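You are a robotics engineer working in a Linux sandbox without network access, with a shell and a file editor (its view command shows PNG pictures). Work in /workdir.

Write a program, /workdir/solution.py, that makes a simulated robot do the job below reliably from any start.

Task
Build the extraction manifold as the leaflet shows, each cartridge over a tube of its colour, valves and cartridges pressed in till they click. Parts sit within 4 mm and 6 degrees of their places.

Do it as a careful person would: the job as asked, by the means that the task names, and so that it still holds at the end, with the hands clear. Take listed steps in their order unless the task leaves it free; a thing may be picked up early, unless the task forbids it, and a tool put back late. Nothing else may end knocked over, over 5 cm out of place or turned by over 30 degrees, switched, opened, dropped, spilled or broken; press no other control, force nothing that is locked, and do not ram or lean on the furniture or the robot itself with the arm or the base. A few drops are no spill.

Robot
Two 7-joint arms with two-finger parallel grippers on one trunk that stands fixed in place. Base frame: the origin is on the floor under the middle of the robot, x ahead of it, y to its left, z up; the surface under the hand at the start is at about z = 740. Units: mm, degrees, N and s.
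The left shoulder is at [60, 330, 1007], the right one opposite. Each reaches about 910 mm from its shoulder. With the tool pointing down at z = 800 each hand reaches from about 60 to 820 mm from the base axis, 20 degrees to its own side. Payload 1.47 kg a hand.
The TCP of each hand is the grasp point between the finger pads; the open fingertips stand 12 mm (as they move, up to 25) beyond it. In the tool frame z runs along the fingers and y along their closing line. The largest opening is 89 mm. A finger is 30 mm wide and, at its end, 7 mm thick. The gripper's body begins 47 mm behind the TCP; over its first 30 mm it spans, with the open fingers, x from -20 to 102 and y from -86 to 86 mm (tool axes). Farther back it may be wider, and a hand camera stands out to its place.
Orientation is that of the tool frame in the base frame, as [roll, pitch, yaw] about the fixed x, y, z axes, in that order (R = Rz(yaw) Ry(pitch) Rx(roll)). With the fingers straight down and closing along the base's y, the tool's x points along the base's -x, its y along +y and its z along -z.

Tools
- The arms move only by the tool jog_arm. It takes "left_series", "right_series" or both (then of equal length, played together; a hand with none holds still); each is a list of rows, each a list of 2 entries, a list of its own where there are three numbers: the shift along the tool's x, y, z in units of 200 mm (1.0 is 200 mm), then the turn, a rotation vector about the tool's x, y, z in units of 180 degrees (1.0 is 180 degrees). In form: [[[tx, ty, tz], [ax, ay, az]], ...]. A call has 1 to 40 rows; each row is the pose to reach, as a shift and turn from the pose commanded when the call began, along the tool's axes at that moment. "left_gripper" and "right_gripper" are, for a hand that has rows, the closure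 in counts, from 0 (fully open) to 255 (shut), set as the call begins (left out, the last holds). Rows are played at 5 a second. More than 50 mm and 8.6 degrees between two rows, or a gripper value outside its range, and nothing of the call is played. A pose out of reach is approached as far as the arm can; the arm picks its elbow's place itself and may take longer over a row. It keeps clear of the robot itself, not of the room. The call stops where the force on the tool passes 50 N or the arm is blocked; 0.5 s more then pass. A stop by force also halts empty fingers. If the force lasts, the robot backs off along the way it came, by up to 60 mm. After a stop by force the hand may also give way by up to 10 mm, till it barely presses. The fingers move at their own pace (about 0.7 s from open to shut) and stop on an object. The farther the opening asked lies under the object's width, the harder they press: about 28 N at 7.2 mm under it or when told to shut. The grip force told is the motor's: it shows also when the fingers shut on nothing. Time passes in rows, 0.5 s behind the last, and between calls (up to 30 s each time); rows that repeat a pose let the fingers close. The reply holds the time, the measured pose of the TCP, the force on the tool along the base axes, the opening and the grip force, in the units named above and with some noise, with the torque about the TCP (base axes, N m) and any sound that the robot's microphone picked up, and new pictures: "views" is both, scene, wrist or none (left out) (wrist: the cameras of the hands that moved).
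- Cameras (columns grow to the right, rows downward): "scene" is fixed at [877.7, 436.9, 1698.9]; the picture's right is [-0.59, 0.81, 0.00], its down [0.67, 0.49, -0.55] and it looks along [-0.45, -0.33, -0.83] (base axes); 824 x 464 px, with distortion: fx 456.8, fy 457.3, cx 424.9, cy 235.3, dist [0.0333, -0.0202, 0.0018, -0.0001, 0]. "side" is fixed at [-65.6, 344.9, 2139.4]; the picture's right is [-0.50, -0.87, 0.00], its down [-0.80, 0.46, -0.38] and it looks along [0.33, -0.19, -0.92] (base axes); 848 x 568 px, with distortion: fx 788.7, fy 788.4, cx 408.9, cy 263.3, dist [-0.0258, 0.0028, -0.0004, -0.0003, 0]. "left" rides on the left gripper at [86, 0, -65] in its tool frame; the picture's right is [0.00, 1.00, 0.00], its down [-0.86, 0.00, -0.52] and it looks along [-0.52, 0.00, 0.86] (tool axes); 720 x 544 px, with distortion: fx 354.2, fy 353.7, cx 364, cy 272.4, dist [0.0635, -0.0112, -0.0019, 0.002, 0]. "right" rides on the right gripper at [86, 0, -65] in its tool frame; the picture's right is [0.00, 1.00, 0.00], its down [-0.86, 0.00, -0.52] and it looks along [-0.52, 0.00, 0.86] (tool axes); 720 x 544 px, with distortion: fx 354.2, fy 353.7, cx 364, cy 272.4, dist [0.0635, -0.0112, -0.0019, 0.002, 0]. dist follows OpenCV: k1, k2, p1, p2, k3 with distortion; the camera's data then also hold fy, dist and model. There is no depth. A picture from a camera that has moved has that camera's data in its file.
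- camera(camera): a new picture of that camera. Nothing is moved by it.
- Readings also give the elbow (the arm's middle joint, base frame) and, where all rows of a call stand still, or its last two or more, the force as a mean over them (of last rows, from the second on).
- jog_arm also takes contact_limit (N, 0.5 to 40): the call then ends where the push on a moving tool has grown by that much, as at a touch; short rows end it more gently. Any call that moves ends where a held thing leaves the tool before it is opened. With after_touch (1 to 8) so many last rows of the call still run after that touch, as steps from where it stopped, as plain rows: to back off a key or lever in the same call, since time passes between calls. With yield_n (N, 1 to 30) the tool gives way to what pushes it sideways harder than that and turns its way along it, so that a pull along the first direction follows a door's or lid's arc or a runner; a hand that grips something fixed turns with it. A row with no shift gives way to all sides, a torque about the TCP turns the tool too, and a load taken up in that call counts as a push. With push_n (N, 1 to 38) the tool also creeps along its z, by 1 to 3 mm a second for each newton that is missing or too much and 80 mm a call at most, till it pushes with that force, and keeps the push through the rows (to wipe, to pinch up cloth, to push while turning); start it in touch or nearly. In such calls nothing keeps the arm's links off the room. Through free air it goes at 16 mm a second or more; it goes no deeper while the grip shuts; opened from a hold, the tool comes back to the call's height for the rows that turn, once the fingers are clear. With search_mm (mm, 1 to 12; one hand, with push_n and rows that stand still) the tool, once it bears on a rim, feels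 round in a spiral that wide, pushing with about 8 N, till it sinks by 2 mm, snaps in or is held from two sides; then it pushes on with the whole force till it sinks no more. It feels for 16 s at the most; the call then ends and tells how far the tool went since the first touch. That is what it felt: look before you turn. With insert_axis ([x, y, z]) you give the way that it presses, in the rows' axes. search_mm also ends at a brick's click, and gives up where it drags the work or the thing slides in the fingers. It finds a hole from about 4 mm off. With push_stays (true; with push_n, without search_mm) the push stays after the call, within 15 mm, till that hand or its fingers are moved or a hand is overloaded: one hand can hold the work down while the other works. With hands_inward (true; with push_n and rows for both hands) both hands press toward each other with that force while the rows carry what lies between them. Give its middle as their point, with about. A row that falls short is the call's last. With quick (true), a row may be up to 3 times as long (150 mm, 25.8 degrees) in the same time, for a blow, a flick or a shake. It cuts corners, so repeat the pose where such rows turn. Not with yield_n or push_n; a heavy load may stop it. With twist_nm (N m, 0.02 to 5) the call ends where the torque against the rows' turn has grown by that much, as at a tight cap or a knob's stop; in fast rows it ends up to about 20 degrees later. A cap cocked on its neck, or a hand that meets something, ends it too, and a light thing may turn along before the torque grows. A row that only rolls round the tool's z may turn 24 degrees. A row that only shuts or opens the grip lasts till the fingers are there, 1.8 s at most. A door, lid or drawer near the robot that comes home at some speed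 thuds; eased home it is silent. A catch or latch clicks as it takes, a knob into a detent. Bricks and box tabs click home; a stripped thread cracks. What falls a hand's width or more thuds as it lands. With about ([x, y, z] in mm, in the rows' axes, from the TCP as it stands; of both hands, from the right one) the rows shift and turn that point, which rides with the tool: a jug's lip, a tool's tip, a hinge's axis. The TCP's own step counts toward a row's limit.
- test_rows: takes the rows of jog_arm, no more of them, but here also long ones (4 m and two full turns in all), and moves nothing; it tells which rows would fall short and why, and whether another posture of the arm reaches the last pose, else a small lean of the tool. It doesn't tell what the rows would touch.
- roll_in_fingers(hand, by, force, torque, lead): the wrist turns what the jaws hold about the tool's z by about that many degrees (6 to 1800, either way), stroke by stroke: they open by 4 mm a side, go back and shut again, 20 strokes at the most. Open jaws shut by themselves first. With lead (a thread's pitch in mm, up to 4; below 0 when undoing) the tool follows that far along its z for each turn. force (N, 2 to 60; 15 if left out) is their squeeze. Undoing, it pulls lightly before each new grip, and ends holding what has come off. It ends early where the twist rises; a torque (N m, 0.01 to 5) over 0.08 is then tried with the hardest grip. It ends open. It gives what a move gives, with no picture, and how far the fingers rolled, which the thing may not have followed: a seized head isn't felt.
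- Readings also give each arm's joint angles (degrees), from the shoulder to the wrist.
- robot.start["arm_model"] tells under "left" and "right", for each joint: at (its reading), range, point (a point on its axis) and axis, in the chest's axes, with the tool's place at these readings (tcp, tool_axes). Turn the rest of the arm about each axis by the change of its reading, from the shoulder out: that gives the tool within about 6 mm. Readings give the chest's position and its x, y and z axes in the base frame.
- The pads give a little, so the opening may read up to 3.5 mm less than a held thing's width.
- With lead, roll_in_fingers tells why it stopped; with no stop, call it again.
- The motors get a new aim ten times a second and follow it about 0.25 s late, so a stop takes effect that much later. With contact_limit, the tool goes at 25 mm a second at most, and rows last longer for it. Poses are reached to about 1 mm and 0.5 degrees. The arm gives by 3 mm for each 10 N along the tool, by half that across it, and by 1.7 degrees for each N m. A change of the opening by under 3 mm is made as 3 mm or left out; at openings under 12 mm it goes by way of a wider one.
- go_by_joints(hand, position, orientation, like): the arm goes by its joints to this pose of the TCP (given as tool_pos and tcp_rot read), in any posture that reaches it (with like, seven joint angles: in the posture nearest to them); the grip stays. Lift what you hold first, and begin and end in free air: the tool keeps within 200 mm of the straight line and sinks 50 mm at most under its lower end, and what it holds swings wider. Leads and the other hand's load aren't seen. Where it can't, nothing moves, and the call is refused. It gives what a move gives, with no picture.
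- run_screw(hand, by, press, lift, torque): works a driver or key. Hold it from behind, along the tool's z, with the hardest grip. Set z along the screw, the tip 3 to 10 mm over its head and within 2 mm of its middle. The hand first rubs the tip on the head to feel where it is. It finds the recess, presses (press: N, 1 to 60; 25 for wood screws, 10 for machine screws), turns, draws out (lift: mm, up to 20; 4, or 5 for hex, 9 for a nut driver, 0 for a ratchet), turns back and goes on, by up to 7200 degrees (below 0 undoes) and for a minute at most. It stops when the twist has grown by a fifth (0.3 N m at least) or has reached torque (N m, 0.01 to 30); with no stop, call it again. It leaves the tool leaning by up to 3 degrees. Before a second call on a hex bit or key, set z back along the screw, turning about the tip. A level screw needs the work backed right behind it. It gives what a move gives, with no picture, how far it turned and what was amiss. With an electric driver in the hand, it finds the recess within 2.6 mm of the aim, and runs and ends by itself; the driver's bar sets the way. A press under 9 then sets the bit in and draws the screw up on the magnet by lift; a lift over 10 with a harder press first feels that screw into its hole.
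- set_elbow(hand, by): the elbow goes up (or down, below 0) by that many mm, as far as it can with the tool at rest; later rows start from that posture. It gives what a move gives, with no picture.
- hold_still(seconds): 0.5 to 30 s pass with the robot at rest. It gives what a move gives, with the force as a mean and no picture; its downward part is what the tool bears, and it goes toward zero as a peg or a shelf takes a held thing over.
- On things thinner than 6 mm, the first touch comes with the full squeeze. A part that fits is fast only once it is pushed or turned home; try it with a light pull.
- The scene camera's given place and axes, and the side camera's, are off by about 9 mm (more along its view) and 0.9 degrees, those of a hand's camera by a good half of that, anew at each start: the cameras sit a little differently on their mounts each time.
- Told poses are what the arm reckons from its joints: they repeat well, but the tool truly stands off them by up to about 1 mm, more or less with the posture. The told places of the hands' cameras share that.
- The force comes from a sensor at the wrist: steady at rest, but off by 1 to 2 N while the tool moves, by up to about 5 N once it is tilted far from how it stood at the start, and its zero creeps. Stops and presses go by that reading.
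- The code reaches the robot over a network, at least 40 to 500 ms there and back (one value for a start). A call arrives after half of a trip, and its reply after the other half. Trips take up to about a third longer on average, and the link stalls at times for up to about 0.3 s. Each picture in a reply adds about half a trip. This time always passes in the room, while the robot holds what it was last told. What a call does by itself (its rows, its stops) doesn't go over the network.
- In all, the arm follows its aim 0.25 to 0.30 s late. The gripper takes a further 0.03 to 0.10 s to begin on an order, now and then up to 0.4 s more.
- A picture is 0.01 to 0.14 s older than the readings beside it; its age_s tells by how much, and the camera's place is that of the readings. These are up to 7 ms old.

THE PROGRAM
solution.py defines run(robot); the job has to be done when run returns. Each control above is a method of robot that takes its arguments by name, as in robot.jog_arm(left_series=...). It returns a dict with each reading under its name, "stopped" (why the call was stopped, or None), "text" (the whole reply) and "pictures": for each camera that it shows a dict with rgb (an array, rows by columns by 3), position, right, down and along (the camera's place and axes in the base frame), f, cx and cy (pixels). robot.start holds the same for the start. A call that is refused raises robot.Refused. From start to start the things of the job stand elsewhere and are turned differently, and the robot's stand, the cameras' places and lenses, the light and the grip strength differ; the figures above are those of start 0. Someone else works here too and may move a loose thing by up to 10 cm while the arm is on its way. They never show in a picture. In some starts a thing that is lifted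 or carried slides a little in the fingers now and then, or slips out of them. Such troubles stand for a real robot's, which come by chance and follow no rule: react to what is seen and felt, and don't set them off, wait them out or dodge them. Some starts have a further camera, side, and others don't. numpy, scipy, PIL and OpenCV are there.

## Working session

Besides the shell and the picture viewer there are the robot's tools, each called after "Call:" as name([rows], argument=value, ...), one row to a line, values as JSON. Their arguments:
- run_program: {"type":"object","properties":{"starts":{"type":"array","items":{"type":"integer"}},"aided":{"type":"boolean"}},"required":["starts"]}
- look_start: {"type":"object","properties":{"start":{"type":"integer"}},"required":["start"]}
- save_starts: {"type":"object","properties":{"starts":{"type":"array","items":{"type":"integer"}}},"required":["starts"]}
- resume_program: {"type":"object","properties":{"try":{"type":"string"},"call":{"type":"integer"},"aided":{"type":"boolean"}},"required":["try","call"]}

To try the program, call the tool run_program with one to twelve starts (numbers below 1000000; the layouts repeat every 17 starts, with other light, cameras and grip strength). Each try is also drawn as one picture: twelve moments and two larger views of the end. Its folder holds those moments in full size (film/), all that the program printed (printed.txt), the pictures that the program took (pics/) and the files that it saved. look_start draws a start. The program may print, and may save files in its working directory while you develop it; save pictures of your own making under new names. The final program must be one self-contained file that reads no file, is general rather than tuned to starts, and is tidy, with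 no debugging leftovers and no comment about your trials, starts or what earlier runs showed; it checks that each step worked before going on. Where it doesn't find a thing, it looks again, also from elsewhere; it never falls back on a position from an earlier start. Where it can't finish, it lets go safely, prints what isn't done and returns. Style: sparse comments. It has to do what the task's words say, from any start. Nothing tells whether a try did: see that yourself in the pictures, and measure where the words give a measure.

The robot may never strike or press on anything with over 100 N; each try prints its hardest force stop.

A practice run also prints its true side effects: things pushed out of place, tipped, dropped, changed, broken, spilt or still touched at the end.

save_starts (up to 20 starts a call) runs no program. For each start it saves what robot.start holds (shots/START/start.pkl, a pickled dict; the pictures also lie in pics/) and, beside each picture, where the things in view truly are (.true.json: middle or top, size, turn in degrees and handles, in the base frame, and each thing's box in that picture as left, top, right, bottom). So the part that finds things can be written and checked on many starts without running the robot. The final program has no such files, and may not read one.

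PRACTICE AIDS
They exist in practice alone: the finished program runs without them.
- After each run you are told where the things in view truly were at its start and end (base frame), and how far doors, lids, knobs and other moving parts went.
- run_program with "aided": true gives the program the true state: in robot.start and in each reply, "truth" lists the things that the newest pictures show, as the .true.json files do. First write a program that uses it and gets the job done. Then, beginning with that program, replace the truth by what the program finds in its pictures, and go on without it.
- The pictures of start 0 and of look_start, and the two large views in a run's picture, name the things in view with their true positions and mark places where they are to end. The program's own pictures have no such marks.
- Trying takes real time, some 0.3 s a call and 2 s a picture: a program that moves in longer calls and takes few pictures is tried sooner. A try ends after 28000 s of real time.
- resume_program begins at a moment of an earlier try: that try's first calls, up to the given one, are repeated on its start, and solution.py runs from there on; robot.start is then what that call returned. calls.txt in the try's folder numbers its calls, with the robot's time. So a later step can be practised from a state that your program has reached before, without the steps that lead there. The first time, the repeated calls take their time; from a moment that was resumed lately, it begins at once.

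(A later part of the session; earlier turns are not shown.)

```bash
cd /workdir && cat src/a_geometry.py src/b_shapes.py src/c_vision.py
```

```text
"""Builds the extraction manifold: rack, tubes, lid, valves, cartridges.

The left hand assembles. The right hand picks lying parts up and hands them over.
Units are mm, degrees and N.
"""
import collections
import contextlib
import copy
import functools
import itertools

import cv2
import numpy as np
from scipy import ndimage
from scipy.optimize import least_squares
from scipy.spatial.transform import Rotation

TABLE = 740.0
X, Y, Z = np.eye(3)


# ---------------------------------------------------------------- geometry

def length(v):
    return np.linalg.norm(v, axis=-1)


def unit(v):
    v = np.asarray(v, float)
    return v / (length(v)[..., None] + 1e-12)


def dot(a, b):
    return (a * b).sum(-1)


def cross(a, b):
    return a[..., [1, 2, 0]] * b[..., [2, 0, 1]] - a[..., [2, 0, 1]] * b[..., [1, 2, 0]]


def turn(axis, degrees=1.0):
    return cv2.Rodrigues(np.asarray(axis, float) * np.radians(degrees))[0]


def rotvec(R):
    return Rotation.from_matrix(R).as_rotvec(degrees=True)


def wrap(degrees):
    return (degrees + 180.0) % 360.0 - 180.0


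def heading(v):
    return np.degrees(np.arctan2(v[1], v[0]))


def frame(z, x):
    """Axes with the given z, and with x as near to the given one as can be."""
    z = unit(z)
    x = unit(x - z * (z @ x))
    return np.c_[x, cross(z, x), z]


def downward(yaw, lean=0.0):
    """Tool axes with the fingers down; the camera looks toward `yaw`, and so does the lean."""
    return turn(Z, yaw) @ turn(Y, -lean) @ np.diag([-1.0, 1.0, -1.0])


class Pose:
    def __init__(self, p=(0, 0, 0), R=np.eye(3)):
        self.p, self.R = np.array(p, float), R

    def __matmul__(self, other):
        return Pose(self(other.p), self.R @ other.R)

    def __add__(self, shift):
        return Pose(self.p + shift, self.R)

    def __sub__(self, shift):
        return Pose(self.p - shift, self.R)

    def __call__(self, points):
        return self.p + np.asarray(points) @ self.R.T

    def local(self, points):
        return (points - self.p) @ self.R

    def inverse(self):
        return Pose(-self.p @ self.R, self.R.T)

    @property
    def yaw(self):
        return heading(self.R[:, 0])


def turned(pose, R, pivot):
    return Pose(pivot, R) @ (pose - pivot)


def standing(x, y, yaw, z=TABLE):
    return Pose((x, y, z), turn(Z, yaw))


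class Box:
    def __init__(self, pose, half):
        self.pose, self.half = pose, half

    def moved(self, pose):
        return Box(pose @ self.pose, self.half)

    def distance(self, points):
        d = np.abs(self.pose.local(points)) - self.half
        return length(np.maximum(d, 0)) + np.minimum(d.max(-1), 0)

    def hides(self, eye, points):
        start = self.pose.local(eye)
        way = self.pose.local(points) - start + 1e-9
        a, b = (-self.half - start) / way, (self.half - start) / way
        near, far = np.minimum(a, b).max(-1), np.maximum(a, b).min(-1)
        return (near < far) & (far > 0) & ((1 - near) * length(way) > 1.0)

    def skin(self, spacing):
        ticks = [np.linspace(-h, h, int(np.ceil(2 * h / spacing)) + 1) for h in self.half]
        points = np.stack(np.meshgrid(*ticks), -1).reshape(-1, 3)
        return self.pose(points[(np.abs(points) > self.half - 1e-6).any(1)])


def span(x, y, z, R=np.eye(3)):
    """A box from its range along each axis; a single number is a half width."""
    ranges = np.array([(-r, r) if np.isscalar(r) else sorted(r) for r in (x, y, z)], float)
    return Box(Pose(R @ ranges.mean(1), R), (ranges[:, 1] - ranges[:, 0]) / 2)


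def clearance(points, boxes, most=200.0):
    """Each point's distance from the nearest box."""
    flat = points.reshape(-1, 3)
    middle = (flat.min(0) + flat.max(0)) / 2
    reach = length(flat.max(0) - middle) + most
    least = np.full(points.shape[:-1], most)
    for box in boxes:
        if box.distance(middle) < reach:
            least = np.minimum(least, box.distance(points))
    return least
# ---------------------------------------------------------------- shapes

GREY, RED, YELLOW, BLUE, GREEN, OWN = range(6)
COLOURS = {RED: "red", YELLOW: "yellow", BLUE: "blue"}
COLUMNS = {RED: -46.0, YELLOW: 0.0, BLUE: 46.0}
GRID = [(x, y) for y in (24.0, -24.0) for x in COLUMNS.values()]
ROW = [(x, 0.0) for x in np.arange(-100.0, 101.0, 40.0)]
LENS = Pose((86.4, 0, -65.8), np.array([[0, -0.8555, -0.5179], [1, 0, 0], [0, -0.5179, 0.8555]]))
LENS_TILT = 31.2


def edge(points, tangent, outward, channel, face, other=0 * Z):
    """Samples of an edge whose inside is high in `channel`.

    With two faces it shows as an outline; with one it is a mark on that face.
    """
    columns = points, tangent, outward, face, other
    return np.c_[np.hstack(np.broadcast_arrays(*map(np.atleast_2d, columns))),
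                 np.full(len(points), channel)]


def line(a, b, spacing):
    count = max(1, round(length(b - a) / spacing))
    return a + (np.arange(count)[:, None] + 0.5) / count * (b - a)


def spokes(count, offset=0.0):
    angles = 2 * np.pi * (np.arange(count) + offset) / count
    return np.c_[np.cos(angles), np.sin(angles), np.zeros(count)]


def box_edges(box, channel, spacing, trim=0.5, axes=(0, 1, 2)):
    rows = []
    for i, s, t in itertools.product(axes, (-1, 1), (-1, 1)):
        j, k = (i + 1) % 3, (i + 2) % 3
        along, a, b = box.pose.R[:, i], s * box.pose.R[:, j], t * box.pose.R[:, k]
        middle = box.pose.p + a * box.half[j] + b * box.half[k]
        end = along * (box.half[i] - trim)
        rows.append(edge(line(middle - end, middle + end, spacing), along, a + b, channel, a, b))
    return rows


def rectangle(middle, u, v, channel, face, spacing, sign=1):
    return [edge(line(middle + s * a - 0.85 * b, middle + s * a + 0.85 * b, spacing), unit(b),
                 sign * s * unit(a), channel, face)
            for a, b in ((u, v), (v, u)) for s in (-1, 1)]


def holes(places, z, radius, face=Z):
    out = spokes(12)
    return [edge(radius * out + (x, y, z), cross(Z, out), -out, GREY, face) for x, y in places]


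class Shape:
    """A thing that stands on the bench; its origin is under its middle.

    `opaque` boxes hide other things, and `shades` hide its own edges.
    """

    def __init__(self, name, top, half, boxes, edges, places=(), opaque=None, shades=()):
        self.name, self.top, self.half, self.places = name, top, half, places
        self.boxes, self.opaque, self.shades = boxes, opaque or boxes, shades
        self.edges = np.vstack(edges)
        self.points = np.vstack([box.skin(15) for box in boxes])

    def hides(self, eye, points):
        return np.any([np.zeros(len(points)), *(box.hides(eye, points) for box in self.shades)], 0)


def outline(half, heights, spacing):
    return box_edges(span(*half, heights), GREY, spacing, trim=8, axes=(0, 1))


def stand(name, top, radius):
    half = (125, 32)
    return Shape(name, top, half, [span(*half, (0, top))], outline(half, (top - 8, top), 9) + holes(ROW, top, radius), ROW)


def rack():
    half = (73.5, 48.5)
    edges = outline(half, (0, 4), 5) + outline(half, (52, 58), 5) + holes(GRID, 56, 8.5)
    opaque = [span(*half, (52, 55)), span(66, 38, (4, 52))]
    boxes = [span(*half, (0, 58)), span(7, 7, (58, 96))]
    return Shape("rack", 58, half, boxes, edges, GRID, opaque, [*opaque, span(9, 9, (59, 98))])


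def lid():
    half = (83, 58)
    edges = outline(half, (25, 38), 5) + holes(GRID, 38, 5.25)
    boxes = [span(*half, (0, 38)), span(7, 7, (38, 59))]
    return Shape("lid", 38, half, boxes, edges, GRID, [span(*half, (25, 38))], [span(9, 9, (39, 61))])


def tank(empty):
    walls = [span((s * 75, s * 83), 58, (0, 113)) for s in (-1, 1)]
    walls += [span(83, (s * 50, s * 58), (0, 113)) for s in (-1, 1)]
    fittings = span(66, (-88, -58), (0, 70))
    edges = rectangle(113 * Z, 83 * X, 58 * Y, GREY, Z, 6) + rectangle(113 * Z, 75 * X, 50 * Y, GREY, Z, 6, -1) * empty
    for (colour, x), face in itertools.product(COLUMNS.items(), (-Y, Y)):
        edges += rectangle(np.array([x, -58, 99]), 12 * X, 8 * Z, colour, face, 5)
    return Shape("tank", 113, (83, 58), walls + [fittings, span(83, 58, (0, 11))], edges)


def leaflet():
    slope = turn(X, 57.5)
    board = span(210, (0, 297), (-3, 4), slope).moved(Pose((0, -20, 0)))
    edges = [edge(line(np.array([-205, -20, 3]), np.array([205, -20, 3]), 12), X, -Y, GREY, Z)]
    for s in (-1, 1):
        corner = np.array([s * 210, -20, 5])
        edges.append(edge(line(corner, corner + 200 * slope[:, 1], 12), slope[:, 1], s * X, GREY, slope[:, 2]))
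    return Shape("leaflet", 3, (210, 20), [board, span(210, (-20, 172), (0, 6)), span(210, (135, 172), (0, 250))], edges)


class Rod:
    """A round part. Its origin is the middle of its top; z runs to its tip and x to its tap.

    `rest` is the height of its top and its slope when it lies. It is picked up `across` so far
    from its top, and held from above with the fingertips at `depth`.
    """

    def __init__(self, name, sections, rest, across, depth, tap=None, bore=None):
        self.name, self.sections, self.tap = name, sections, tap
        self.rest, self.across, self.depth = rest, across, depth
        self.length = sections[-1][1]
        self.radius = self.radius_at(self.length / 2)
        mark = tap or next(span(r, r, (a, b)) for a, b, r, channel in sections if channel == OWN)
        self.mark, self.mark_half = mark.pose.p, mark.half
        self.boxes = [span(r, r, (a, b)) for a, b, r, _ in sections] + ([tap] if tap else [])
        self.opaque = self.boxes
        self.roll = 15 if tap else 0.01
        self.core = np.outer(np.linspace(3, self.length - 12, 8), Z)
        self.points = np.vstack([r * spokes(8) + s * Z for a, b, r, _ in sections
                                 for s in np.linspace(a, b, 2 + int((b - a) / 12))]
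                                + ([tap.skin(14)] if tap else []))
        edges = box_edges(tap, GREEN, 1.5) if tap else []
        edges += holes([(0, 0)], bore[1], bore[0], -Z) if bore else []
        out, before, after = spokes(32), spokes(32, -0.5), spokes(32, 0.5)
        for a, b, r, channel in sections:
            if channel is None:
                continue
            edges += [edge(r * out + s, Z, out, channel, before, after) for s in line(a * Z, b * Z, 2.5)]
            for s, end in ((a, -Z), (b, Z)):
                rim = r * out + s * Z
                if channel == OWN:
                    edges.append(edge(rim, cross(Z, out), end, OWN, out))
                elif self.radius_at(s + end[2] * 0.1) < r - 0.5:
                    edges.append(edge(rim, cross(Z, out), out + end, channel, out, end))
        self.edges = np.vstack(edges)

    def radius_at(self, s):
        return sum(r * ((s >= a) & (s < b)) for a, b, r, _ in self.sections)

    def hides_mark(self, eyes):
        return (eyes[:, 0] < -0.8 * length(eyes[:, :2])) & bool(self.tap)

    def hides(self, eye, points):
        way = points + np.array([1.5, 3, 5, 8, 12, 17, 23, 30])[:, None, None] * unit(eye - points)
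        hidden = (length(way[..., :2]) < self.radius_at(way[..., 2]) - 0.4).any(0)
        hidden &= length(points[:, :2]) > self.radius_at(points[:, 2]) - 3
        return hidden | Box(self.tap.pose, self.tap.half - 0.3).hides(eye, points) if self.tap else hidden


TANK, FILLED_TANK = TANKS = tank(empty=True), tank(empty=False)
RACK, LID = PLATES = rack(), lid()
LEAFLET = leaflet()
LOW_STAND, HIGH_STAND = stand("valve stand", 20, 2.6), stand("stand", 48, 9)
VALVE = Rod("valve", [(0, 27.3, 6.1, GREY), (27.3, 35, 1.8, GREY)], (6, 0), 30, 10,
            tap=span((9.3, 12.7), 1.45, (11.4, 25.2)), bore=(2.15, 1.3))
CARTRIDGE = Rod("cartridge", [(0, 2.5, 9.9, GREY), (2.5, 6.5, 7.9, GREY), (6.5, 30.4, 8.15, OWN),
                              (30.4, 66.3, 7.9, GREY), (66.3, 74.1, 2, GREY)], (9.8, 1.7), 48, 14)
TUBE = Rod("tube", [(0, 2, 8, None), (2, 20, 8.3, OWN), (20, 85, 8, None)], (8, 0), 50, 22)


class Thing:
    def __init__(self, shape, pose, colour=GREY):
        self.shape, self.pose, self.colour = shape, pose, colour
        self.support = self.seen = 0.0

    def __str__(self):
        return f"{COLOURS.get(self.colour, '')} {self.shape.name}".strip()

    @property
    def upright(self):
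        return self.pose.R[2, 2] < -0.9

    @property
    def tip(self):
        return self.pose(self.shape.length * Z)

    @property
    def middle(self):
        return self.pose(self.shape.length / 2 * Z)

    @property
    def mark(self):
        return self.pose(self.shape.mark)

    def at(self, pose):
        return Thing(self.shape, pose, self.colour)

    def boxes(self):
        return [box.moved(self.pose) for box in self.shape.boxes]

    def points(self):
        return self.pose(self.shape.points)

    def places(self):
        return self.pose([(x, y, self.shape.top) for x, y in self.shape.places])


def solids(things):
    return [box for thing in things for box in thing.boxes()]


def screens(things):
    return [box.moved(thing.pose) for thing in things for box in thing.shape.opaque]


def fingertip(width):
    """How far the fingers stand beyond the TCP; they swing on 56 mm links."""
    return np.sqrt(56 ** 2 - (width / 2 - 8.5) ** 2) - 30.6


def gripper(width):
    """Boxes in the tool frame: eight for the fingers and their links, then the body and the camera."""
    tip, w = fingertip(width), width / 2
    boxes = []
    for s in (-1, 1):
        boxes += [span(15, (s * w, s * (w + 7)), (tip - 42, tip)),
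                  span(8, (s * w, s * (w + 13)), (tip - 42, tip - 14)),
                  span(13, (s * (w + 1), s * (w + 20)), (tip - 58, tip - 38)),
                  span(15, (s * 8, s * max(56, w + 32)), (-55, tip - 56))]
    return boxes + [span(7, 50 + 0.83 * w, (-88, -50)), span((-24, 31), 51, (-80, -47)),
                    span((-34, 36), 51, (-150, -80)), span(40, 54, (-195, -150)), span(65, 65, (-260, -195)),
                    span((-56, -30), 18, (-118, -81)), span((36, 72), 6, (-128, -95)), span((70, 109), 15, (-100, -64))]
# ---------------------------------------------------------------- vision

def channels(rgb):
    r, g, b = np.moveaxis(rgb.astype(np.float32), -1, 0)
    return np.stack([(r + g + b) / 3, r - np.maximum(g, b), np.minimum(r, g) - b,
                     b - np.maximum(r, g), g - np.maximum(r, b)])


def vividness(rgb):
    return channels(rgb) / (rgb.max(-1) + 25.0)


def mounted(told, mount):
    return told @ Pose(mount[:3], turn(mount[3:]))


class View:
    """An undistorted hand-camera picture; `mount` is that camera's correction, shared by its views."""

    def __init__(self, picture, mount, fingers):
        self.K = np.array([[picture["f"], 0, picture["cx"]], [0, picture["fy"], picture["cy"]], [0, 0, 1]])
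        size = picture["rgb"].shape[1::-1]
        maps = cv2.initUndistortRectifyMap(self.K, np.array(picture["dist"]), None, self.K, size, cv2.CV_32FC1)
        self.rgb = cv2.remap(picture["rgb"], *maps, cv2.INTER_CUBIC, borderMode=cv2.BORDER_REPLICATE)
        self.margin = np.array([26, 14])
        axes = np.c_[picture["right"], picture["down"], picture["along"]]
        self.told = Pose(picture["position"], Rotation.from_matrix(axes).as_matrix())
        self.mount, self.fingers = mount, fingers

    @property
    def pose(self):
        return mounted(self.told, self.mount)

    def without(self, boxes):
        view = copy.copy(self)
        view.fingers = self.fingers + boxes
        return view

    def project(self, points, pose=None):
        q = (pose or self.pose).local(points) @ self.K.T
        return q[..., :2] / np.maximum(q[..., 2:], 1.0)

    def ray(self, pixel):
        return unit(self.pose.R @ np.linalg.solve(self.K, np.r_[pixel, 1]))

    def shows(self, points, boxes=()):
        uv, eye = self.project(points), self.pose.p
        shown = ((uv > self.margin) & (uv < self.rgb.shape[1::-1] - self.margin)).all(-1)
        for box in (*self.fingers, *boxes):
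            if shown.any():
                shown[shown] = ~box.hides(eye, points[shown])
        return shown

    def sample(self, uv):
        return cv2.remap(self.rgb, uv.astype(np.float32), None, cv2.INTER_LINEAR,
                         borderMode=cv2.BORDER_REPLICATE)


def plan(middle, half, step, z):
    x, y = np.meshgrid(*(m + np.arange(-h, h + step / 2, step) for m, h in zip(middle, half)))
    return np.stack([x, y, np.full_like(x, z)], -1)


def outline_field(views, grid):
    """Low inside bright outlines that lie in the grid's plane, high just outside them."""
    total, count = np.zeros((2, *grid.shape[:2]), np.float32), 0.5
    for view in views:
        shown = ndimage.binary_erosion(view.shows(grid), iterations=3, border_value=1)
        grey = np.log(view.sample(view.project(grid)).mean(-1, dtype=np.float32) + 30)
        slope = np.array(np.gradient(cv2.GaussianBlur(grey, None, 0.8)))
        total += shown * slope / (np.hypot(*slope) + 0.06)
        count = count + shown
    total /= count
    return cv2.GaussianBlur(np.gradient(total[0], axis=0) + np.gradient(total[1], axis=1), None, 0.7)


def locate(shape, views, middle, half, yaws, count=1, floor=TABLE, step=2.0):
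    """The likeliest places of a shape's outline around `middle`."""
    radius = int(np.hypot(*shape.half) / step) + 2
    grid = plan(middle, np.add(half, radius * step), step, floor + shape.top)
    field = outline_field(views, grid).astype(np.float32)
    around = plan((0, 0), (radius * step,) * 2, step, 0)
    scores = []
    for yaw in yaws:
        inside = (shape.half - np.abs(around @ turn(Z, yaw))[..., :2]).min(-1)
        template = np.clip(inside / step + 0.5, 0, 1)
        if shape in TANKS:
            template -= np.clip((inside - 8) / step + 0.5, 0, 1)
        scores.append(-cv2.matchTemplate(field, template.astype(np.float32), cv2.TM_CCORR))
    best, which = np.max(scores, 0), np.argmax(scores, 0)
    places = grid[radius:-radius, radius:-radius]
    found = []
    for _ in range(count):
        peak = np.unravel_index(best.argmax(), best.shape)
        found.append(Thing(shape, standing(*places[peak][:2], yaws[which[peak]], floor)))
        best[length(places - places[peak]) < 25] = -np.inf
    return found


def match_edges(view, thing, pose, reach, boxes):
    """For each visible edge sample: its place, image normal, the pixel found and how clearly."""
    rows = thing.shape.edges
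    eye = pose.local(view.pose.p)
    sight = unit(eye - rows[:, :3])
    first, second = dot(sight, rows[:, 9:12]), dot(sight, rows[:, 12:15])
    rows = rows[np.where(rows[:, 12:15].any(1), first * second < 0, first > 0.3)]
    rows = rows[~thing.shape.hides(eye, rows[:, :3]) & view.shows(pose(rows[:, :3]), boxes)]
    if not len(rows):
        return None
    uv = view.project(pose(rows[:, :3]))
    along = unit(view.project(pose(rows[:, :3] + 0.1 * rows[:, 3:6])) - uv)
    normal = along[:, ::-1] * (1, -1)
    normal *= np.sign(dot(normal, view.project(pose(rows[:, :3] + 0.1 * rows[:, 6:9])) - uv))[:, None]
    pixels = max(1.5, reach * view.K[0, 0] / np.median(length(eye - rows[:, :3])))
    offsets = np.arange(-np.ceil(pixels) - 2, np.ceil(pixels) + 2.1, 0.5)
    across = uv[:, None] + offsets[:, None] * normal[:, None]
    rgb = np.mean([view.sample(across + s * along[:, None]) for s in (-0.8, 0, 0.8)], 0)
    channel = np.where(rows[:, 15] == OWN, thing.colour, rows[:, 15]).astype(int)
    index = np.arange(len(rows))
    fall = -2 * ndimage.gaussian_filter1d(channels(rgb)[channel, index], 1.4, order=1, mode="nearest")
    peaks = fall * (fall >= np.roll(fall, 1, 1)) * (fall >= np.roll(fall, -1, 1)) * (np.abs(offsets) <= pixels)
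    best = (np.sqrt(np.maximum(peaks, 0)) * np.exp(-(offsets / pixels) ** 2)).argmax(1).clip(1, len(offsets) - 2)
    a, b, c = (fall[index, best + k] for k in (-1, 0, 1))
    offset = offsets[best] + 0.25 * np.clip((a - c) / np.minimum(a - 2 * b + c, -1e-6), -1, 1)
    clarity = np.clip(peaks[index, best] / (2.5 + 0.035 * rgb.mean(-1)[index, best]) - 0.5, 0, 1)
    return rows[:, :3], normal, uv + offset[:, None] * normal, clarity, pixels


def fit(thing, views, spread, boxes=(), axes=np.eye(3), pivot=None, reaches=(6, 4, 2.5, 1.5, 1)):
    """The thing moved onto its edges in the views.

    `spread` is how far it may shift along, and turn about, `axes`. The result's `support` is the
    share of its visible edges that were found, and `seen` is their number.
    """
    pivot = thing.pose.p if pivot is None else pivot
    # Each view gets a small image shift and a glare width of its own.
    stiffness = 1 / np.r_[spread, [0.5, 0.5, 0.5] * len(views)] ** 2
    x = np.zeros(len(stiffness))

    def posed():
        R = turn(axes @ x[3:6])
        return Pose(pivot + axes @ x[:3] + R @ (thing.pose.p - pivot), R @ thing.pose.R)

    for reach in reaches:
        matches = [match_edges(view, thing, posed(), reach, boxes) for view in views]
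        for _ in range(3):
            H, g, pose = np.diag(stiffness), stiffness * x, posed()
            found = seen = 0
            for k, (view, match) in enumerate(zip(views, matches)):
                if match is None:
                    continue
                local, normal, target, clarity, pixels = match
                points, own = pose(local), slice(6 + 3 * k, 9 + 3 * k)
                uv = view.project(points)
                slope = np.stack([dot(normal, view.project(points + 0.01 * e) - uv) for e in np.eye(3)], 1) / 0.01
                J = np.zeros((len(points), len(x)))
                J[:, :3] = slope @ axes
                J[:, 3:6] = np.radians(cross(points - pivot - axes @ x[:3], slope) @ axes)
                J[:, own] = np.c_[normal, np.ones(len(points))]
                error = dot(normal, uv - target) + J[:, own] @ x[own]
                weight = clarity / (1 + (error / (0.4 * pixels)) ** 2) ** 2
                H += J.T @ (weight[:, None] * J)
                g += J.T @ (weight * error)
                found += clarity[np.abs(error) < 0.6 * pixels].sum()
                seen += len(points)
            x -= np.linalg.solve(H, g)
    result = thing.at(posed())
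    result.support, result.seen = found / max(seen, 1), seen
    return result


def fit_standing(thing, views, boxes=(), give=1.0, **options):
    return fit(thing, views, (8, 8, 3 if thing.shape is HIGH_STAND else give, 0.1, 0.1, 4), boxes, **options)


def find_dots(view, thing):
    """Pairs of a place on the thing and the pixel of the dark dot that is seen there."""
    pairs = []
    for local, place in zip(thing.shape.places, thing.places()):
        grid = plan(place[:2], (11, 11), 0.5, place[2])
        if not view.shows(grid[::11, ::11]).all():
            continue
        grey = view.sample(view.project(grid)).mean(-1)
        dark = np.clip(1 - grey / np.percentile(grey, 70), 0.12, 1) - 0.12
        if dark.max() < 0.2:
            continue
        middle = (grid * dark[..., None]).sum((0, 1)) / dark.sum()
        if dark[length(grid - middle) > 8].sum() < 0.03 * dark.sum():
            pairs.append(((*local, thing.shape.top), view.project(middle)))
    return pairs


def calibrate(views, things):
    """Corrects the mount of the views' camera from the dots on the things; returns the dots that agree."""
    sightings = []
    for view, (k, thing) in itertools.product(views, enumerate(things)):
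        if view.shows(thing.places()).sum() >= 3:
            here = locate(thing.shape, [view], thing.pose.p[:2], (26, 26), thing.pose.yaw + np.arange(-4, 5, 2))[0]
            pairs = find_dots(view, fit_standing(here, [view], give=3))
            if len(pairs) >= 3:
                sightings.append((view, k, *map(np.array, zip(*pairs))))
    if len(sightings) < 3:
        return 0

    def errors(x):
        poses = [standing(*place) for place in x[6:].reshape(-1, 3)]
        misses = [view.project(poses[k](local), mounted(view.told, x[:6])) - uv for view, k, local, uv in sightings]
        return np.r_[np.vstack(misses).ravel(), 0.1 * x[:3], x[3:6]]

    start = np.r_[np.zeros(6), np.ravel([(*thing.pose.p[:2], thing.pose.yaw) for thing in things])]
    x = least_squares(errors, start, loss="soft_l1", f_scale=0.7).x
    views[0].mount[:] = x[:6]
    return int((length(errors(x)[:-6].reshape(-1, 2)) < 1.5).sum())
```

```bash
cd /workdir && cat src/d_search.py src/e_arm.py
```

```text
# ---------------------------------------------------------------- search

def surest(things):
    """The best supported of the things that were well seen, or None."""
    return max((thing for thing in things if thing.seen > 90 and thing.support > 0.45), key=lambda thing: thing.support, default=None)


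def find_standing(shape, views, others, middle=(520, 110), half=(320, 540), floor=TABLE):
    """A thing of that shape that stands clear of the others, or None."""
    yaws = np.arange(51.0, 130.0, 3.0) if shape is LEAFLET else np.arange(0.0, 180.0, 3.0)
    flips = {"tank": (0, 180), "leaflet": (180,)}.get(shape.name, (0,))
    return surest(fit_standing(guess.at(guess.pose @ Pose(R=turn(Z, flip))), views, screens(others))
                  for guess in locate(shape, views, middle, half, yaws, 4, floor) for flip in flips
                  if clearance(np.array([(*guess.pose.p[:2], TABLE)]), solids(others))[0] > 30)


def find_fallen(shape, views, others):
    """A plate that lies askew or on top of other things, or None."""
    return surest(fit(guess, views, (8, 8, 20, 10, 10, 4), screens(others), reaches=(16, 12, 9, 6, 4, 2.5, 1.5, 1))
                  for height in (10, 30, 55, 100)
                  for guess in locate(shape, views, (520, 110), (320, 540), np.arange(0.0, 180.0, 4.0), 4, TABLE + height))


def find_again(thing, views, others):
    """A standing thing at or near its last place, turned as little as its symmetry allows."""
    here = fit_standing(thing, views, screens(others))
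    there = find_standing(thing.shape, views, others, thing.pose.p[:2], (120, 120), thing.pose.p[2])
    if here.seen > 20 and here.support > max(0.45, there.support - 0.1 if there else 0):
        return here
    if there and thing.shape not in TANKS and abs(wrap(there.pose.yaw - thing.pose.yaw)) > 90:
        there.pose = there.pose @ Pose(R=turn(Z, 180))
    return there


def find_by_dots(shape, views):
    """A thing with dots, found in single views of a camera whose mount is not yet known."""
    sightings = [(len(find_dots(view, thing)) + thing.support, thing) for view in views
                 for guess in locate(shape, [view], (450, -50), (230, 300), np.arange(50, 131, 4), 4)
                 for thing in [fit_standing(guess, [view], give=3)]]
    score, thing = max(sightings, key=lambda sighting: sighting[0])
    return thing if score > 4 else None


def spots(view):
    """Coloured patches in a view: colour, ray and area on a unit sphere."""
    vivid = vividness(cv2.GaussianBlur(view.rgb, None, 0.8))
    for colour in (RED, YELLOW, BLUE, GREEN):
        _, _, stats, middles = cv2.connectedComponentsWithStats((vivid[colour] > 0.2).astype(np.uint8))
        for area, middle in zip(stats[1:, cv2.CC_STAT_AREA], middles[1:]):
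            ray = view.ray(middle)
            if area >= 6:
                yield colour, ray, area * (ray @ view.pose.R[:, 2]) ** 3 / view.K[0, 0] ** 2


def lying(shape, yaw, roll=0.0):
    """Axes of a rod at rest with its tip toward `yaw` and its tap rolled away from straight up."""
    return turn(Z, yaw) @ turn(Y, shape.rest[1]) @ frame(X, Z) @ turn(Z, roll)


def likeness(shape, colour, poses, views, boxes):
    """How much the views look like the rod, for each of the poses."""
    places, axes = np.array([pose.p for pose in poses])[:, None], np.array([pose.R for pose in poses])
    axis = axes[:, None, :, 2]
    s, r, channel = np.array([(s, r, channel) for a, b, r, channel in shape.sections if b - a > 5 and channel is not None
                              for s in np.linspace(a + 2.5, b - 2.5, 1 + int((b - a) / 8))]).T
    core, r, n = places + s[:, None] * axis, r[:, None], 2 * len(s)
    half = shape.mark_half[2]
    mark = places + (shape.mark + np.outer((2 - half, 0, half - 2, -half - 2.5, half + 2.5), Z)) @ axes.transpose(0, 2, 1)
    ends = places + np.array([[-5], [shape.length + 5]]) * axis
    total, count = 0.0, 3.0
    for view in views:
        side = unit(cross(axis, mark[:, 1:2] - view.pose.p))
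        front = cross(axis, side)
        points = np.concatenate([core + r * (0.9 * front + k * side) for k in (-0.45, 0.45)]
                                + [core + k * (r + 3.5) * side for k in (-1, 1)]
                                + [ends, mark + shape.mark_half[1] * front], 1)
        shown, rgb = view.shows(points, boxes), view.sample(view.project(points))
        shown[:, -5:] &= ~shape.hides_mark(((view.pose.p - places) @ axes)[:, 0])[:, None]
        vivid = np.clip(vividness(rgb)[colour] / 0.12 - 1, -1, 1)
        grey = np.log(rgb.min(-1) + 20.0)
        lighter = np.clip((grey[:, :n] - grey[:, n:2 * n]) / 0.25 - 1, -1, 1)
        if shape.tap:
            lighter = np.maximum(lighter, np.minimum(vivid[:, :n], 0.5))
        sides = np.where(np.tile(channel, 2) == OWN, np.minimum(vivid[:, :n], -vivid[:, n:2 * n]), lighter)
        beyond = np.clip((grey[:, :n].max(1)[:, None] - grey[:, -7:-5]) / 0.3 - 1, -1, 1)
        band = np.c_[vivid[:, -5:-2], np.minimum(-vivid[:, -2:], vivid[:, -5:-2].max(1)[:, None])]
        weight = np.c_[shown[:, :n] & shown[:, n:2 * n], shown[:, -7:-5] * (shape is not TUBE), 1.5 * shown[:, -5:]]
        total = total + (weight * np.c_[sides, beyond, band]).sum(1)
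        count = count + weight.sum(1)
    return total / count


def search(rod, views, boxes, axes, shifts, turns=((0,), (0,), (0,)), pivot=None):
    """The rod at the likeliest of its poses when shifted along, and turned about, `axes`."""
    pivot = rod.pose.p if pivot is None else pivot
    leans = [turned(rod.pose, turn(axes @ angles), pivot) for angles in itertools.product(*turns)]
    poses = [pose + axes @ shift for pose in leans for shift in itertools.product(*shifts)]
    scores = likeness(rod.shape, rod.colour, poses, views, boxes)
    best = poses[scores.argmax()]
    good = [pose for pose, score in zip(poses, scores) if score > scores.max() - 0.03 and np.trace(pose.R.T @ best.R) > 2.7]
    return rod.at(Pose(np.mean([pose.p for pose in good], 0),
                       Rotation.from_matrix([pose.R for pose in good]).mean().as_matrix()))


def settle(rod, views, boxes):
    """Fits a rod that lies, or stands in a hole; the support also tells how like the rod it looks."""
    roll, reaches, middle = rod.shape.roll, (4, 2.5, 1.5, 1), rod.middle
    if rod.upright:
        rod = fit(rod, views, (1.5, 1.5, 3, 1.5, 1.5, roll), boxes, pivot=middle, reaches=reaches)
    else:
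        axes = frame(rod.pose.R[:, 2], Z)
        rod = search(rod, views, boxes, axes, ((0,), (-3, 0, 3), range(-10, 11, 2)), ((-7, 0, 7), (0,), (0,)), middle)
        rod = fit(rod, views, (1, 6, 6, 10, 2, roll), boxes, axes, middle, reaches)
    score = likeness(rod.shape, rod.colour, [rod.pose], views, boxes)[0]
    rod.support = (rod.support + score) / 2 - 0.2 * (rod.shape is TUBE and not rod.upright)
    if rod.upright:
        rod.pose = turned(rod.pose, frame(-Z, rod.pose.R[:, 0]) @ rod.pose.R.T, rod.middle)
    return rod


def lowest_top(shape, hole):
    """Where the top of a rod is when it stands as deep as can be in a stand's hole."""
    return hole + 27 * Z if shape is VALVE else np.r_[hole[:2], TABLE + 5 + shape.length]


def rod_guesses(shape, eye, ray, scene):
    """Poses of a rod whose coloured mark lies on the ray."""
    guesses = []
    for yaw, roll in itertools.product(range(0, 360, 6), (-110, -45, 0, 45, 110) if shape.tap else (0,)):
        R = lying(shape, yaw, roll)
        mark = R @ shape.mark
        guesses.append(Pose(eye + ray * (TABLE + shape.rest[0] + mark[2] - eye[2]) / ray[2] - mark, R))
    room = clearance(np.array([guess(shape.core) for guess in guesses]), screens(scene), 10).min(1)
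    guesses = [guess for guess, free in zip(guesses, room > 1) if free]
    for stand in scene:
        if stand.shape is (LOW_STAND if shape is VALVE else HIGH_STAND):
            variants = [(yaw, 0) for yaw in range(0, 360, 20)] if shape.tap else [(0, lift) for lift in (0, 5, 10)]
            for hole, (yaw, lift) in itertools.product(stand.places(), variants):
                pose = Pose(lowest_top(shape, hole) + lift * Z, downward(yaw))
                if length(cross(pose(shape.mark) - eye, ray)) < 12:
                    guesses.append(pose)
    return guesses


def shortlist(guesses, scores):
    """The likeliest of the guesses, the likeliest that points another way, and the likeliest upright one."""
    axes = np.array([guess.R[:, 2] for guess in guesses])
    scores = scores + 0.3 * (axes[:, 2] < -0.9)
    others = axes @ axes[scores.argmax()] < 0.5
    picks = {scores.argmax(), (scores + 9 * others).argmax(), (scores + 9 * (axes[:, 2] < -0.9)).argmax()}
    return [guesses[k] for k in picks if scores[k] > max(0.1, scores.max() - 0.3)]


def overlap(rod, other):
    room = min(clearance(a.pose(a.shape.core), b.boxes()).min() for a, b in ((rod, other), (other, rod)))
    return room < 1 or length(rod.mark - other.mark) < 5


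def find_rods(shapes, views, scene, near=None, radius=np.inf):
    """Rods of these shapes that the views show, the surest first."""
    boxes = screens(scene)
    patches = []
    for view in views:
        eye = view.pose.p
        for colour, ray, area in spots(view):
            low, high = (eye + ray * (TABLE + h - eye[2]) / min(ray[2], -0.1) for h in (10, 85))
            area *= length(low - eye) ** 2
            on_bench = ray[2] < -0.45 and 170 < low[0] < 930 and -520 < high[1] < 760
            close = near is None or length(cross(near - eye, ray)) < radius
            sized = 8 < area < 300 if colour == GREEN else 60 < area < 1100
            if on_bench and close and sized and view.shows(high[None], boxes)[0]:
                patches.append((area * ray[2] ** 4, view, colour, ray, low, high))
    found = []
    for _, view, colour, ray, low, high in sorted(patches, key=lambda patch: -patch[0]):
        eye = view.pose.p
        if any(rod.colour == colour and rod.support > 0.55 and length(cross(rod.mark - eye, ray)) < 12 for rod in found):
            continue
        witnesses = [other for other in views if other.shows(np.array([low, high]), boxes).any()]
        witnesses = sorted(witnesses, key=lambda other: (other is not view, length(other.pose.p - low)))[:4]
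        rods = []
        for shape in shapes:
            guesses = rod_guesses(shape, eye, ray, scene) if (shape is VALVE) == (colour == GREEN) else []
            guesses = [guess for guess in guesses if view.shows(guess(shape.mark[None]), boxes)[0]]
            if guesses:
                rods += [settle(Thing(shape, guess, colour), witnesses, boxes)
                         for guess in shortlist(guesses, likeness(shape, colour, guesses, witnesses, boxes))]
        for rod in sorted(rods, key=lambda rod: rod.support)[-1:]:
            rivals = [other for other in found if overlap(rod, other)]
            if rod.support > max([0.4] + [other.support for other in rivals]):
                found = [other for other in found if other not in rivals] + [rod]
    return sorted(found, key=lambda rod: -rod.support)


def turn_to_tap(rod, views, boxes):
    """The rod turned about its axis to where the views show its tap."""
    if not rod.shape.tap:
        return rod
    poses, scores = [rod.pose @ Pose(R=turn(Z, roll)) for roll in range(0, 360, 5)], 0.0
    points = np.array([pose(rod.shape.tap.skin(2)) for pose in poses])
    for view in views:
        eyes = np.array([pose.local(view.pose.p) for pose in poses])
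        shown = view.shows(points, boxes) & ~rod.shape.hides_mark(eyes)[:, None]
        green = np.clip(vividness(view.sample(view.project(points)))[GREEN], 0, 0.25)
        scores = scores + (shown * (green - 0.05)).sum(1)
    return rod.at(poses[scores.argmax()])


def best_fit(rod, guesses, views, spread, boxes, axes):
    """The best supported of the fits that begin at the guesses, which are pairs of a cost and a pose."""
    def fitted(pose):
        return fit(rod.at(pose), views, (*spread, rod.shape.roll), boxes, axes, pose(rod.shape.length * Z), (3, 2, 1.5, 1, 0.7))

    best = max(((cost, fitted(pose)) for cost, pose in guesses), key=lambda pair: pair[1].support - pair[0])[1]
    return fitted(turn_to_tap(best, views, boxes).pose) if rod.shape.tap else best


def slides(rod, axes, grip, tilts, shifts):
    """Ways in which a rod may have turned about the closing line and shifted between the pads."""
    for tilt, shift in itertools.product(tilts, itertools.product(*shifts)):
        yield 0.005 * (abs(tilt) + length(shift)), turned(rod.pose, turn(axes[:, 1], tilt), grip) + axes @ shift


def measure_offered(rod, views, boxes, axes):
    """A rod in the other hand; `axes` are toward that hand, along its closing line and along the rod."""
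    steps, near = np.arange(-10, 11, 2), (0, -2.5, 2.5)
    rod = search(turn_to_tap(rod, views, boxes), views, boxes, axes, (steps, (-3, 0, 3), steps))
    guesses = slides(rod, axes, rod.pose(rod.shape.across * Z), (0, -8, 8), (near, (0,), near))
    return best_fit(rod, guesses, views, (3, 2, 3, 1, 1.5), boxes, axes)


def measure_held(rod, view, axes):
    """A rod that hangs in the camera's own hand, with the height of its tip known."""
    rod = turn_to_tap(rod, [view], ())
    guesses = slides(rod, axes, rod.pose.p, range(-16, 17, 4), ((0, -2.5, 2.5, -5, 5), (0,), (0,)))
    guesses = [(cost, pose + (rod.tip[2] - rod.at(pose).tip[2]) * Z) for cost, pose in guesses]
    return best_fit(rod, guesses, [view], (3, 1, 0.2, 1.5, 3), (), axes)


def measure_slide(rod, view, axes):
    """A rod in the camera's own hand that may have slid or rolled between the pads."""
    return fit(rod, [view], (1, 0.1, 1, 0.1, 2, rod.shape.roll), (), axes, reaches=(4, 2.5, 1.5, 1, 0.7))


def measure_plate(plate, view, axes):
    """The rack or the lid in the camera's own hand."""
    return fit(plate, [view], (1, 0.5, 3, 0.3, 3, 2), axes=axes, pivot=plate.boxes()[-1].pose.p)


def measure_seated(rod, views, boxes):
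    return fit(rod, views, (0.3, 0.3, 3, 4, 4, rod.shape.roll), boxes, pivot=rod.tip)
# ---------------------------------------------------------------- arms

CLUTTER = span(2000, 2000, (0, TABLE + 115))
GIVE_ALONG, GIVE_ACROSS, GIVE_OUTWARD = 0.3, 0.15, 0.2


class Setback(Exception):
    """A step that did not work out and may be tried again."""


class Chain:
    """Kinematics of one arm."""

    def __init__(self, model, chest):
        self.at, self.limits = np.array(model["at"]), np.array(model["range"])
        self.points, self.axes = chest(model["point"]), unit(model["axis"]) @ chest.R.T
        self.tool = chest @ Pose(model["tcp"], Rotation.from_matrix(np.array(model["tool_axes"]).T).as_matrix())
        self.shoulder = self.points[0]

    def forward(self, q):
        R, t = np.eye(3), np.zeros(3)
        points, axes = np.zeros((2, 7, 3))
        for i in range(7):
            points[i], axes[i] = R @ self.points[i] + t, R @ self.axes[i]
            R = R @ turn(self.axes[i], q[i] - self.at[i])
            t = points[i] - R @ self.points[i]
        return Pose(t, R) @ self.tool, points, axes

    def solve(self, pose, q):
        """Joint angles near q, with the same swivel, that are well within their limits; or None."""
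        q, free = np.array(q, float), [0, 1, 3, 4, 5, 6]
        for _ in range(25):
            tool, points, axes = self.forward(q)
            error = np.r_[pose.p - tool.p, 200 * np.radians(rotvec(pose.R @ tool.R.T))]
            if length(error) < 0.1:
                q[6] = wrap(q[6])
                margin = np.minimum(q - self.limits[:, 0], self.limits[:, 1] - q).min()
                return q if margin > 8 and q[3] > 28 else None
            J = np.c_[cross(axes, tool.p - points), 200 * axes][free].T
            step = np.degrees(J.T @ np.linalg.solve(J @ J.T + 25 * np.eye(6), error))
            q[free] += step * min(1.0, 30 / np.abs(step).max())
        return None

    def postures(self, pose):
        """Elbow-up joint angles for a pose, the most upright first."""
        wrist = pose.p - 250 * pose.R[:, 2] - self.shoulder
        reach = np.hypot(*wrist[:2])
        for swivel in (0, 25, -25, 50, -50) if reach < 800 else ():
            q = np.array([heading(wrist) * self.axes[0, 2] - swivel, (reach - 480) / 4.5, swivel,
                          np.clip(225 - reach / 4, 45, 170), 0, 70, 0])
            twist = self.forward(q)[0].R.T @ pose.R
            q[6] = heading((twist[0, 0] + twist[1, 1], twist[1, 0] - twist[0, 1]))
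            q = self.solve(pose, q * np.r_[np.ones(6), np.sign(self.axes[6] @ self.tool.R[:, 2])])
            if q is not None:
                yield q

    def reaches(self, *poses):
        """Whether the poses can be reached one from the other."""
        return any(all(self.solve(pose, q) is not None for pose in poses[1:]) for q in self.postures(poses[0]))


@functools.lru_cache(None)
def gripper_skin(width):
    boxes = gripper(width)
    return np.vstack([box.skin(8) for box in boxes[:8]] + [box.skin(18) for box in boxes[8:]])


class Arm:
    """One arm with its camera. `load` is what it holds, in the tool frame."""

    def __init__(self, robot, side, bench):
        self.robot, self.side, self.bench = robot, side, bench
        chest = Pose(robot.start["chest position"], np.array(robot.start["chest axes"]).T)
        self.chain = Chain(robot.start["arm_model"][side], chest)
        self.sign = 1 if side == "left" else -1
        self.home = Pose((330, self.sign * 540, 1090), downward(self.sign * 120))
        self.mount, self.other = np.zeros(6), None
        self.load, self.grasp, self.clicked = None, None, False
        self.read(robot.start)

    def read(self, reply):
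        R = Rotation.from_euler("xyz", reply[f"{self.side}_tcp_rot"], degrees=True).as_matrix()
        self.reply, self.pose = reply, Pose(reply[f"{self.side}_tool_pos"], R)
        self.width, self.force = reply[f"{self.side}_width"], np.array(reply[f"{self.side}_ft_force"])
        self.joints = np.array(reply[f"{self.side}_joint angles"])
        self.clicked |= "snap" in str(reply.get("heard"))

    def command(self, name, **arguments):
        reply = getattr(self.robot, name)(**arguments)
        self.read(reply)
        self.other.read(reply)
        for arm in (self, self.other):
            if arm.load and arm.width < 5:
                lost, arm.load = arm.load, None
                raise Setback(f"the {lost} slipped out of the {arm.side} hand")

    def boxes(self):
        return [box.moved(self.pose) for box in gripper(self.width)]

    def held(self):
        return self.load.at(self.pose @ self.load.pose)

    def holds(self, thing):
        self.load = thing.at(self.pose.inverse() @ thing.pose)

    def carrying(self, pose):
        """The hand's pose that puts the load at the given one."""
        return pose @ self.load.pose.inverse()

    def awkwardness(self, pose):
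        """Least where the camera stands on the far side of the hand."""
        return pose.R[:, 0] @ (self.chain.shoulder - pose.p)

    def skin(self, width=None):
        points = gripper_skin(round(self.width if width is None else width))
        return np.vstack([points, self.load.pose(self.load.shape.points)]) if self.load else points

    def play(self, rows, width=None, **options):
        """Plays shifts and turns (tool axes); tells whether the move was stopped."""
        options[f"{self.side}_series"] = [[(shift / 200).tolist(), (twist / 180).tolist()] for shift, twist in rows]
        if width is not None:
            options[f"{self.side}_gripper"] = int(np.clip(round((89.5 - width) / 0.353), 0, 255))
        self.command("jog_arm", **options)
        return bool(self.reply["stopped"])

    def nudge(self, shift=0 * Z, twist=0 * Z, step=35.0, rest=0, **options):
        """Shifts and turns the aim in a straight line (base axes)."""
        count = int(max(1, np.ceil(length(shift) / step), np.ceil(length(twist) / 8)))
        rows = [(shift @ self.pose.R * k / count, twist @ self.pose.R * k / count) for k in range(1, count + 1)]
        return self.play(rows + rows[-1:] * rest, **options)

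    def jog(self, pose, **options):
        stopped = self.nudge(pose.p - self.pose.p, rotvec(pose.R @ self.pose.R.T), **options)
        if "contact_limit" not in options and length(pose.p - self.pose.p) > 6:
            raise Setback(f"the {self.side} hand fell short of its aim")
        return stopped

    def feel(self, pose, limit=4.0, step=5.0):
        """Moves slowly toward a pose until it touches something; returns the way that is left."""
        self.jog(pose, step=max(step, length(pose.p - self.pose.p) / 38), contact_limit=limit)
        return length(pose.p - self.pose.p)

    def descend(self, pose, *legs, limit=3.0):
        """Feels down toward a pose in legs, each a height and a step that corrects the error of the last.

        Returns the height at which it touched something, or None.
        """
        for height, step in legs:
            if height < self.pose.p[2] - pose.p[2]:
                self.feel(pose + height * Z, limit, step)
                if self.reply["stopped"]:
                    return self.pose.p[2] - pose.p[2]
        return None

    def grip(self, thing, widths):
        self.nudge(width=0, rest=4)
        if not widths[0] < self.width < widths[1]:
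            raise Setback(f"the {self.side} hand did not get hold of the {thing}")
        self.holds(thing)

    def open(self, width):
        self.load = None
        self.nudge(width=width, rest=2)

    def look(self):
        self.nudge(views="wrist", width=None if self.load else 89, rest=4 * (not self.load and self.width < 80))
        return View(self.reply["pictures"][self.side], self.mount, self.boxes()[:8])

    def obstacles(self):
        return [CLUTTER, *self.bench.boxes(), *self.other.boxes(), *(self.other.held().boxes() if self.other.load else [])]

    def above(self, pose, width=None):
        """The lowest pose straight above this one that stands in free air."""
        points, boxes, rise = pose(self.skin(width)), [CLUTTER, *self.bench.boxes()], 0.0
        while (room := clearance(points + rise * Z, boxes, 30).min()) < 27 and rise < 400:
            rise += 29 - room
        return pose + rise * Z

    def rise(self):
        shift = self.above(self.pose).p - self.pose.p
        if shift[2] > 6:
            self.nudge(shift)

    def sweeps_free(self, q0, q1):
        points, count = self.skin()[::3], 3 + int(np.abs(q1 - q0) @ (1.5, 1, 1, 1, 1, 1, 0.5) / 6)
        path = np.array([self.chain.forward(q)[0](points) for q in np.linspace(q0, q1, count)])
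        room = clearance(path, self.obstacles(), 20).min(1)
        return room[-1] > 0 and room.min() > min(18, room[0] - 3, room[-1] - 3)

    def routes(self, goal):
        """Ways to the goal as lists of pose and joint angles, the most direct first."""
        def raised(pose, near, z):
            high = pose + (z - pose.p[2]) * Z
            return [(high, self.chain.solve(high, near))] if z > pose.p[2] + 15 else []

        low = min(self.pose.p[2], goal.p[2])
        home = [(self.home, q) for q in itertools.islice(self.chain.postures(self.home), 1)]
        for detour, q, level in itertools.product(([], home), list(self.chain.postures(goal))[:3], (0, 40, 90, 150, 220)):
            route = raised(self.pose, self.joints, low + level) + detour + raised(goal, q, low + level) + [(goal, q)]
            joints = [self.joints] + [q for _, q in route]
            if all(q is not None for q in joints) and all(map(self.sweeps_free, joints, joints[1:])):
                yield route

    def glide(self, q):
        """Follows in rows the way that the joints would take."""
        for part in np.split(np.linspace(self.joints, q, 61)[1:], 2):
            poses = [self.pose.inverse() @ self.chain.forward(angles)[0] for angles in part]
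            self.play([(pose.p, rotvec(pose.R)) for pose in poses])

    def travel(self, goal):
        """Goes to a pose in free air by the joints."""
        self.rise()
        route = next(self.routes(goal), None)
        if route is None:
            raise Setback(f"the {self.side} arm has no free way")
        for pose, q in route:
            angles = Rotation.from_matrix(pose.R).as_euler("xyz", degrees=True)
            try:
                self.command("go_by_joints", hand=self.side, position=pose.p.tolist(),
                             orientation=angles.tolist(), like=q.tolist())
            except self.robot.Refused:
                self.glide(q)
                self.jog(pose)
            if length(pose.p - self.pose.p) > 6:
                raise Setback(f"the {self.side} arm was stopped on its way")

    def park(self):
        if length(self.pose.p - self.home.p) > 10:
            self.travel(self.home)

    def viewpoints(self, points, distance, slant, boxes):
        """Free poses that show the points, the clearest first."""
        middle = (points.min(0) + points.max(0)) / 2
        inward, options = heading(self.chain.shoulder - middle), []
        for farther, pitch, yaw in itertools.product((0, 50, 110), (0, 20, 40), range(-135, 136, 45)):
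            R = downward(inward + yaw, pitch - LENS_TILT)
            eye = middle - (distance + farther) * (R @ LENS.R[:, 2])
            hidden = np.mean(np.any([box.hides(eye, points) for box in boxes], 0))
            options.append((300 * hidden + farther + 0.1 * abs(yaw) + 1.5 * abs(pitch - slant), Pose(eye - R @ LENS.p, R)))
        for _, pose in sorted(options, key=lambda option: option[0]):
            if clearance(pose(self.skin()), self.obstacles(), 30).min() > 22 and self.chain.reaches(pose):
                yield pose

    def views_of(self, points, distance=230, slant=10, boxes=(), count=2):
        """Pictures of the points from different sides."""
        self.other.park()
        views, sights = [], []
        for pose in self.viewpoints(points, distance, slant, boxes):
            sight = pose.R @ LENS.R[:, 2]
            if len(views) < count and all(sight @ other < 0.93 for other in sights):
                self.travel(pose)
                views.append(self.look())
                sights.append(sight)
            if len(views) == count:
                break
        return views
```

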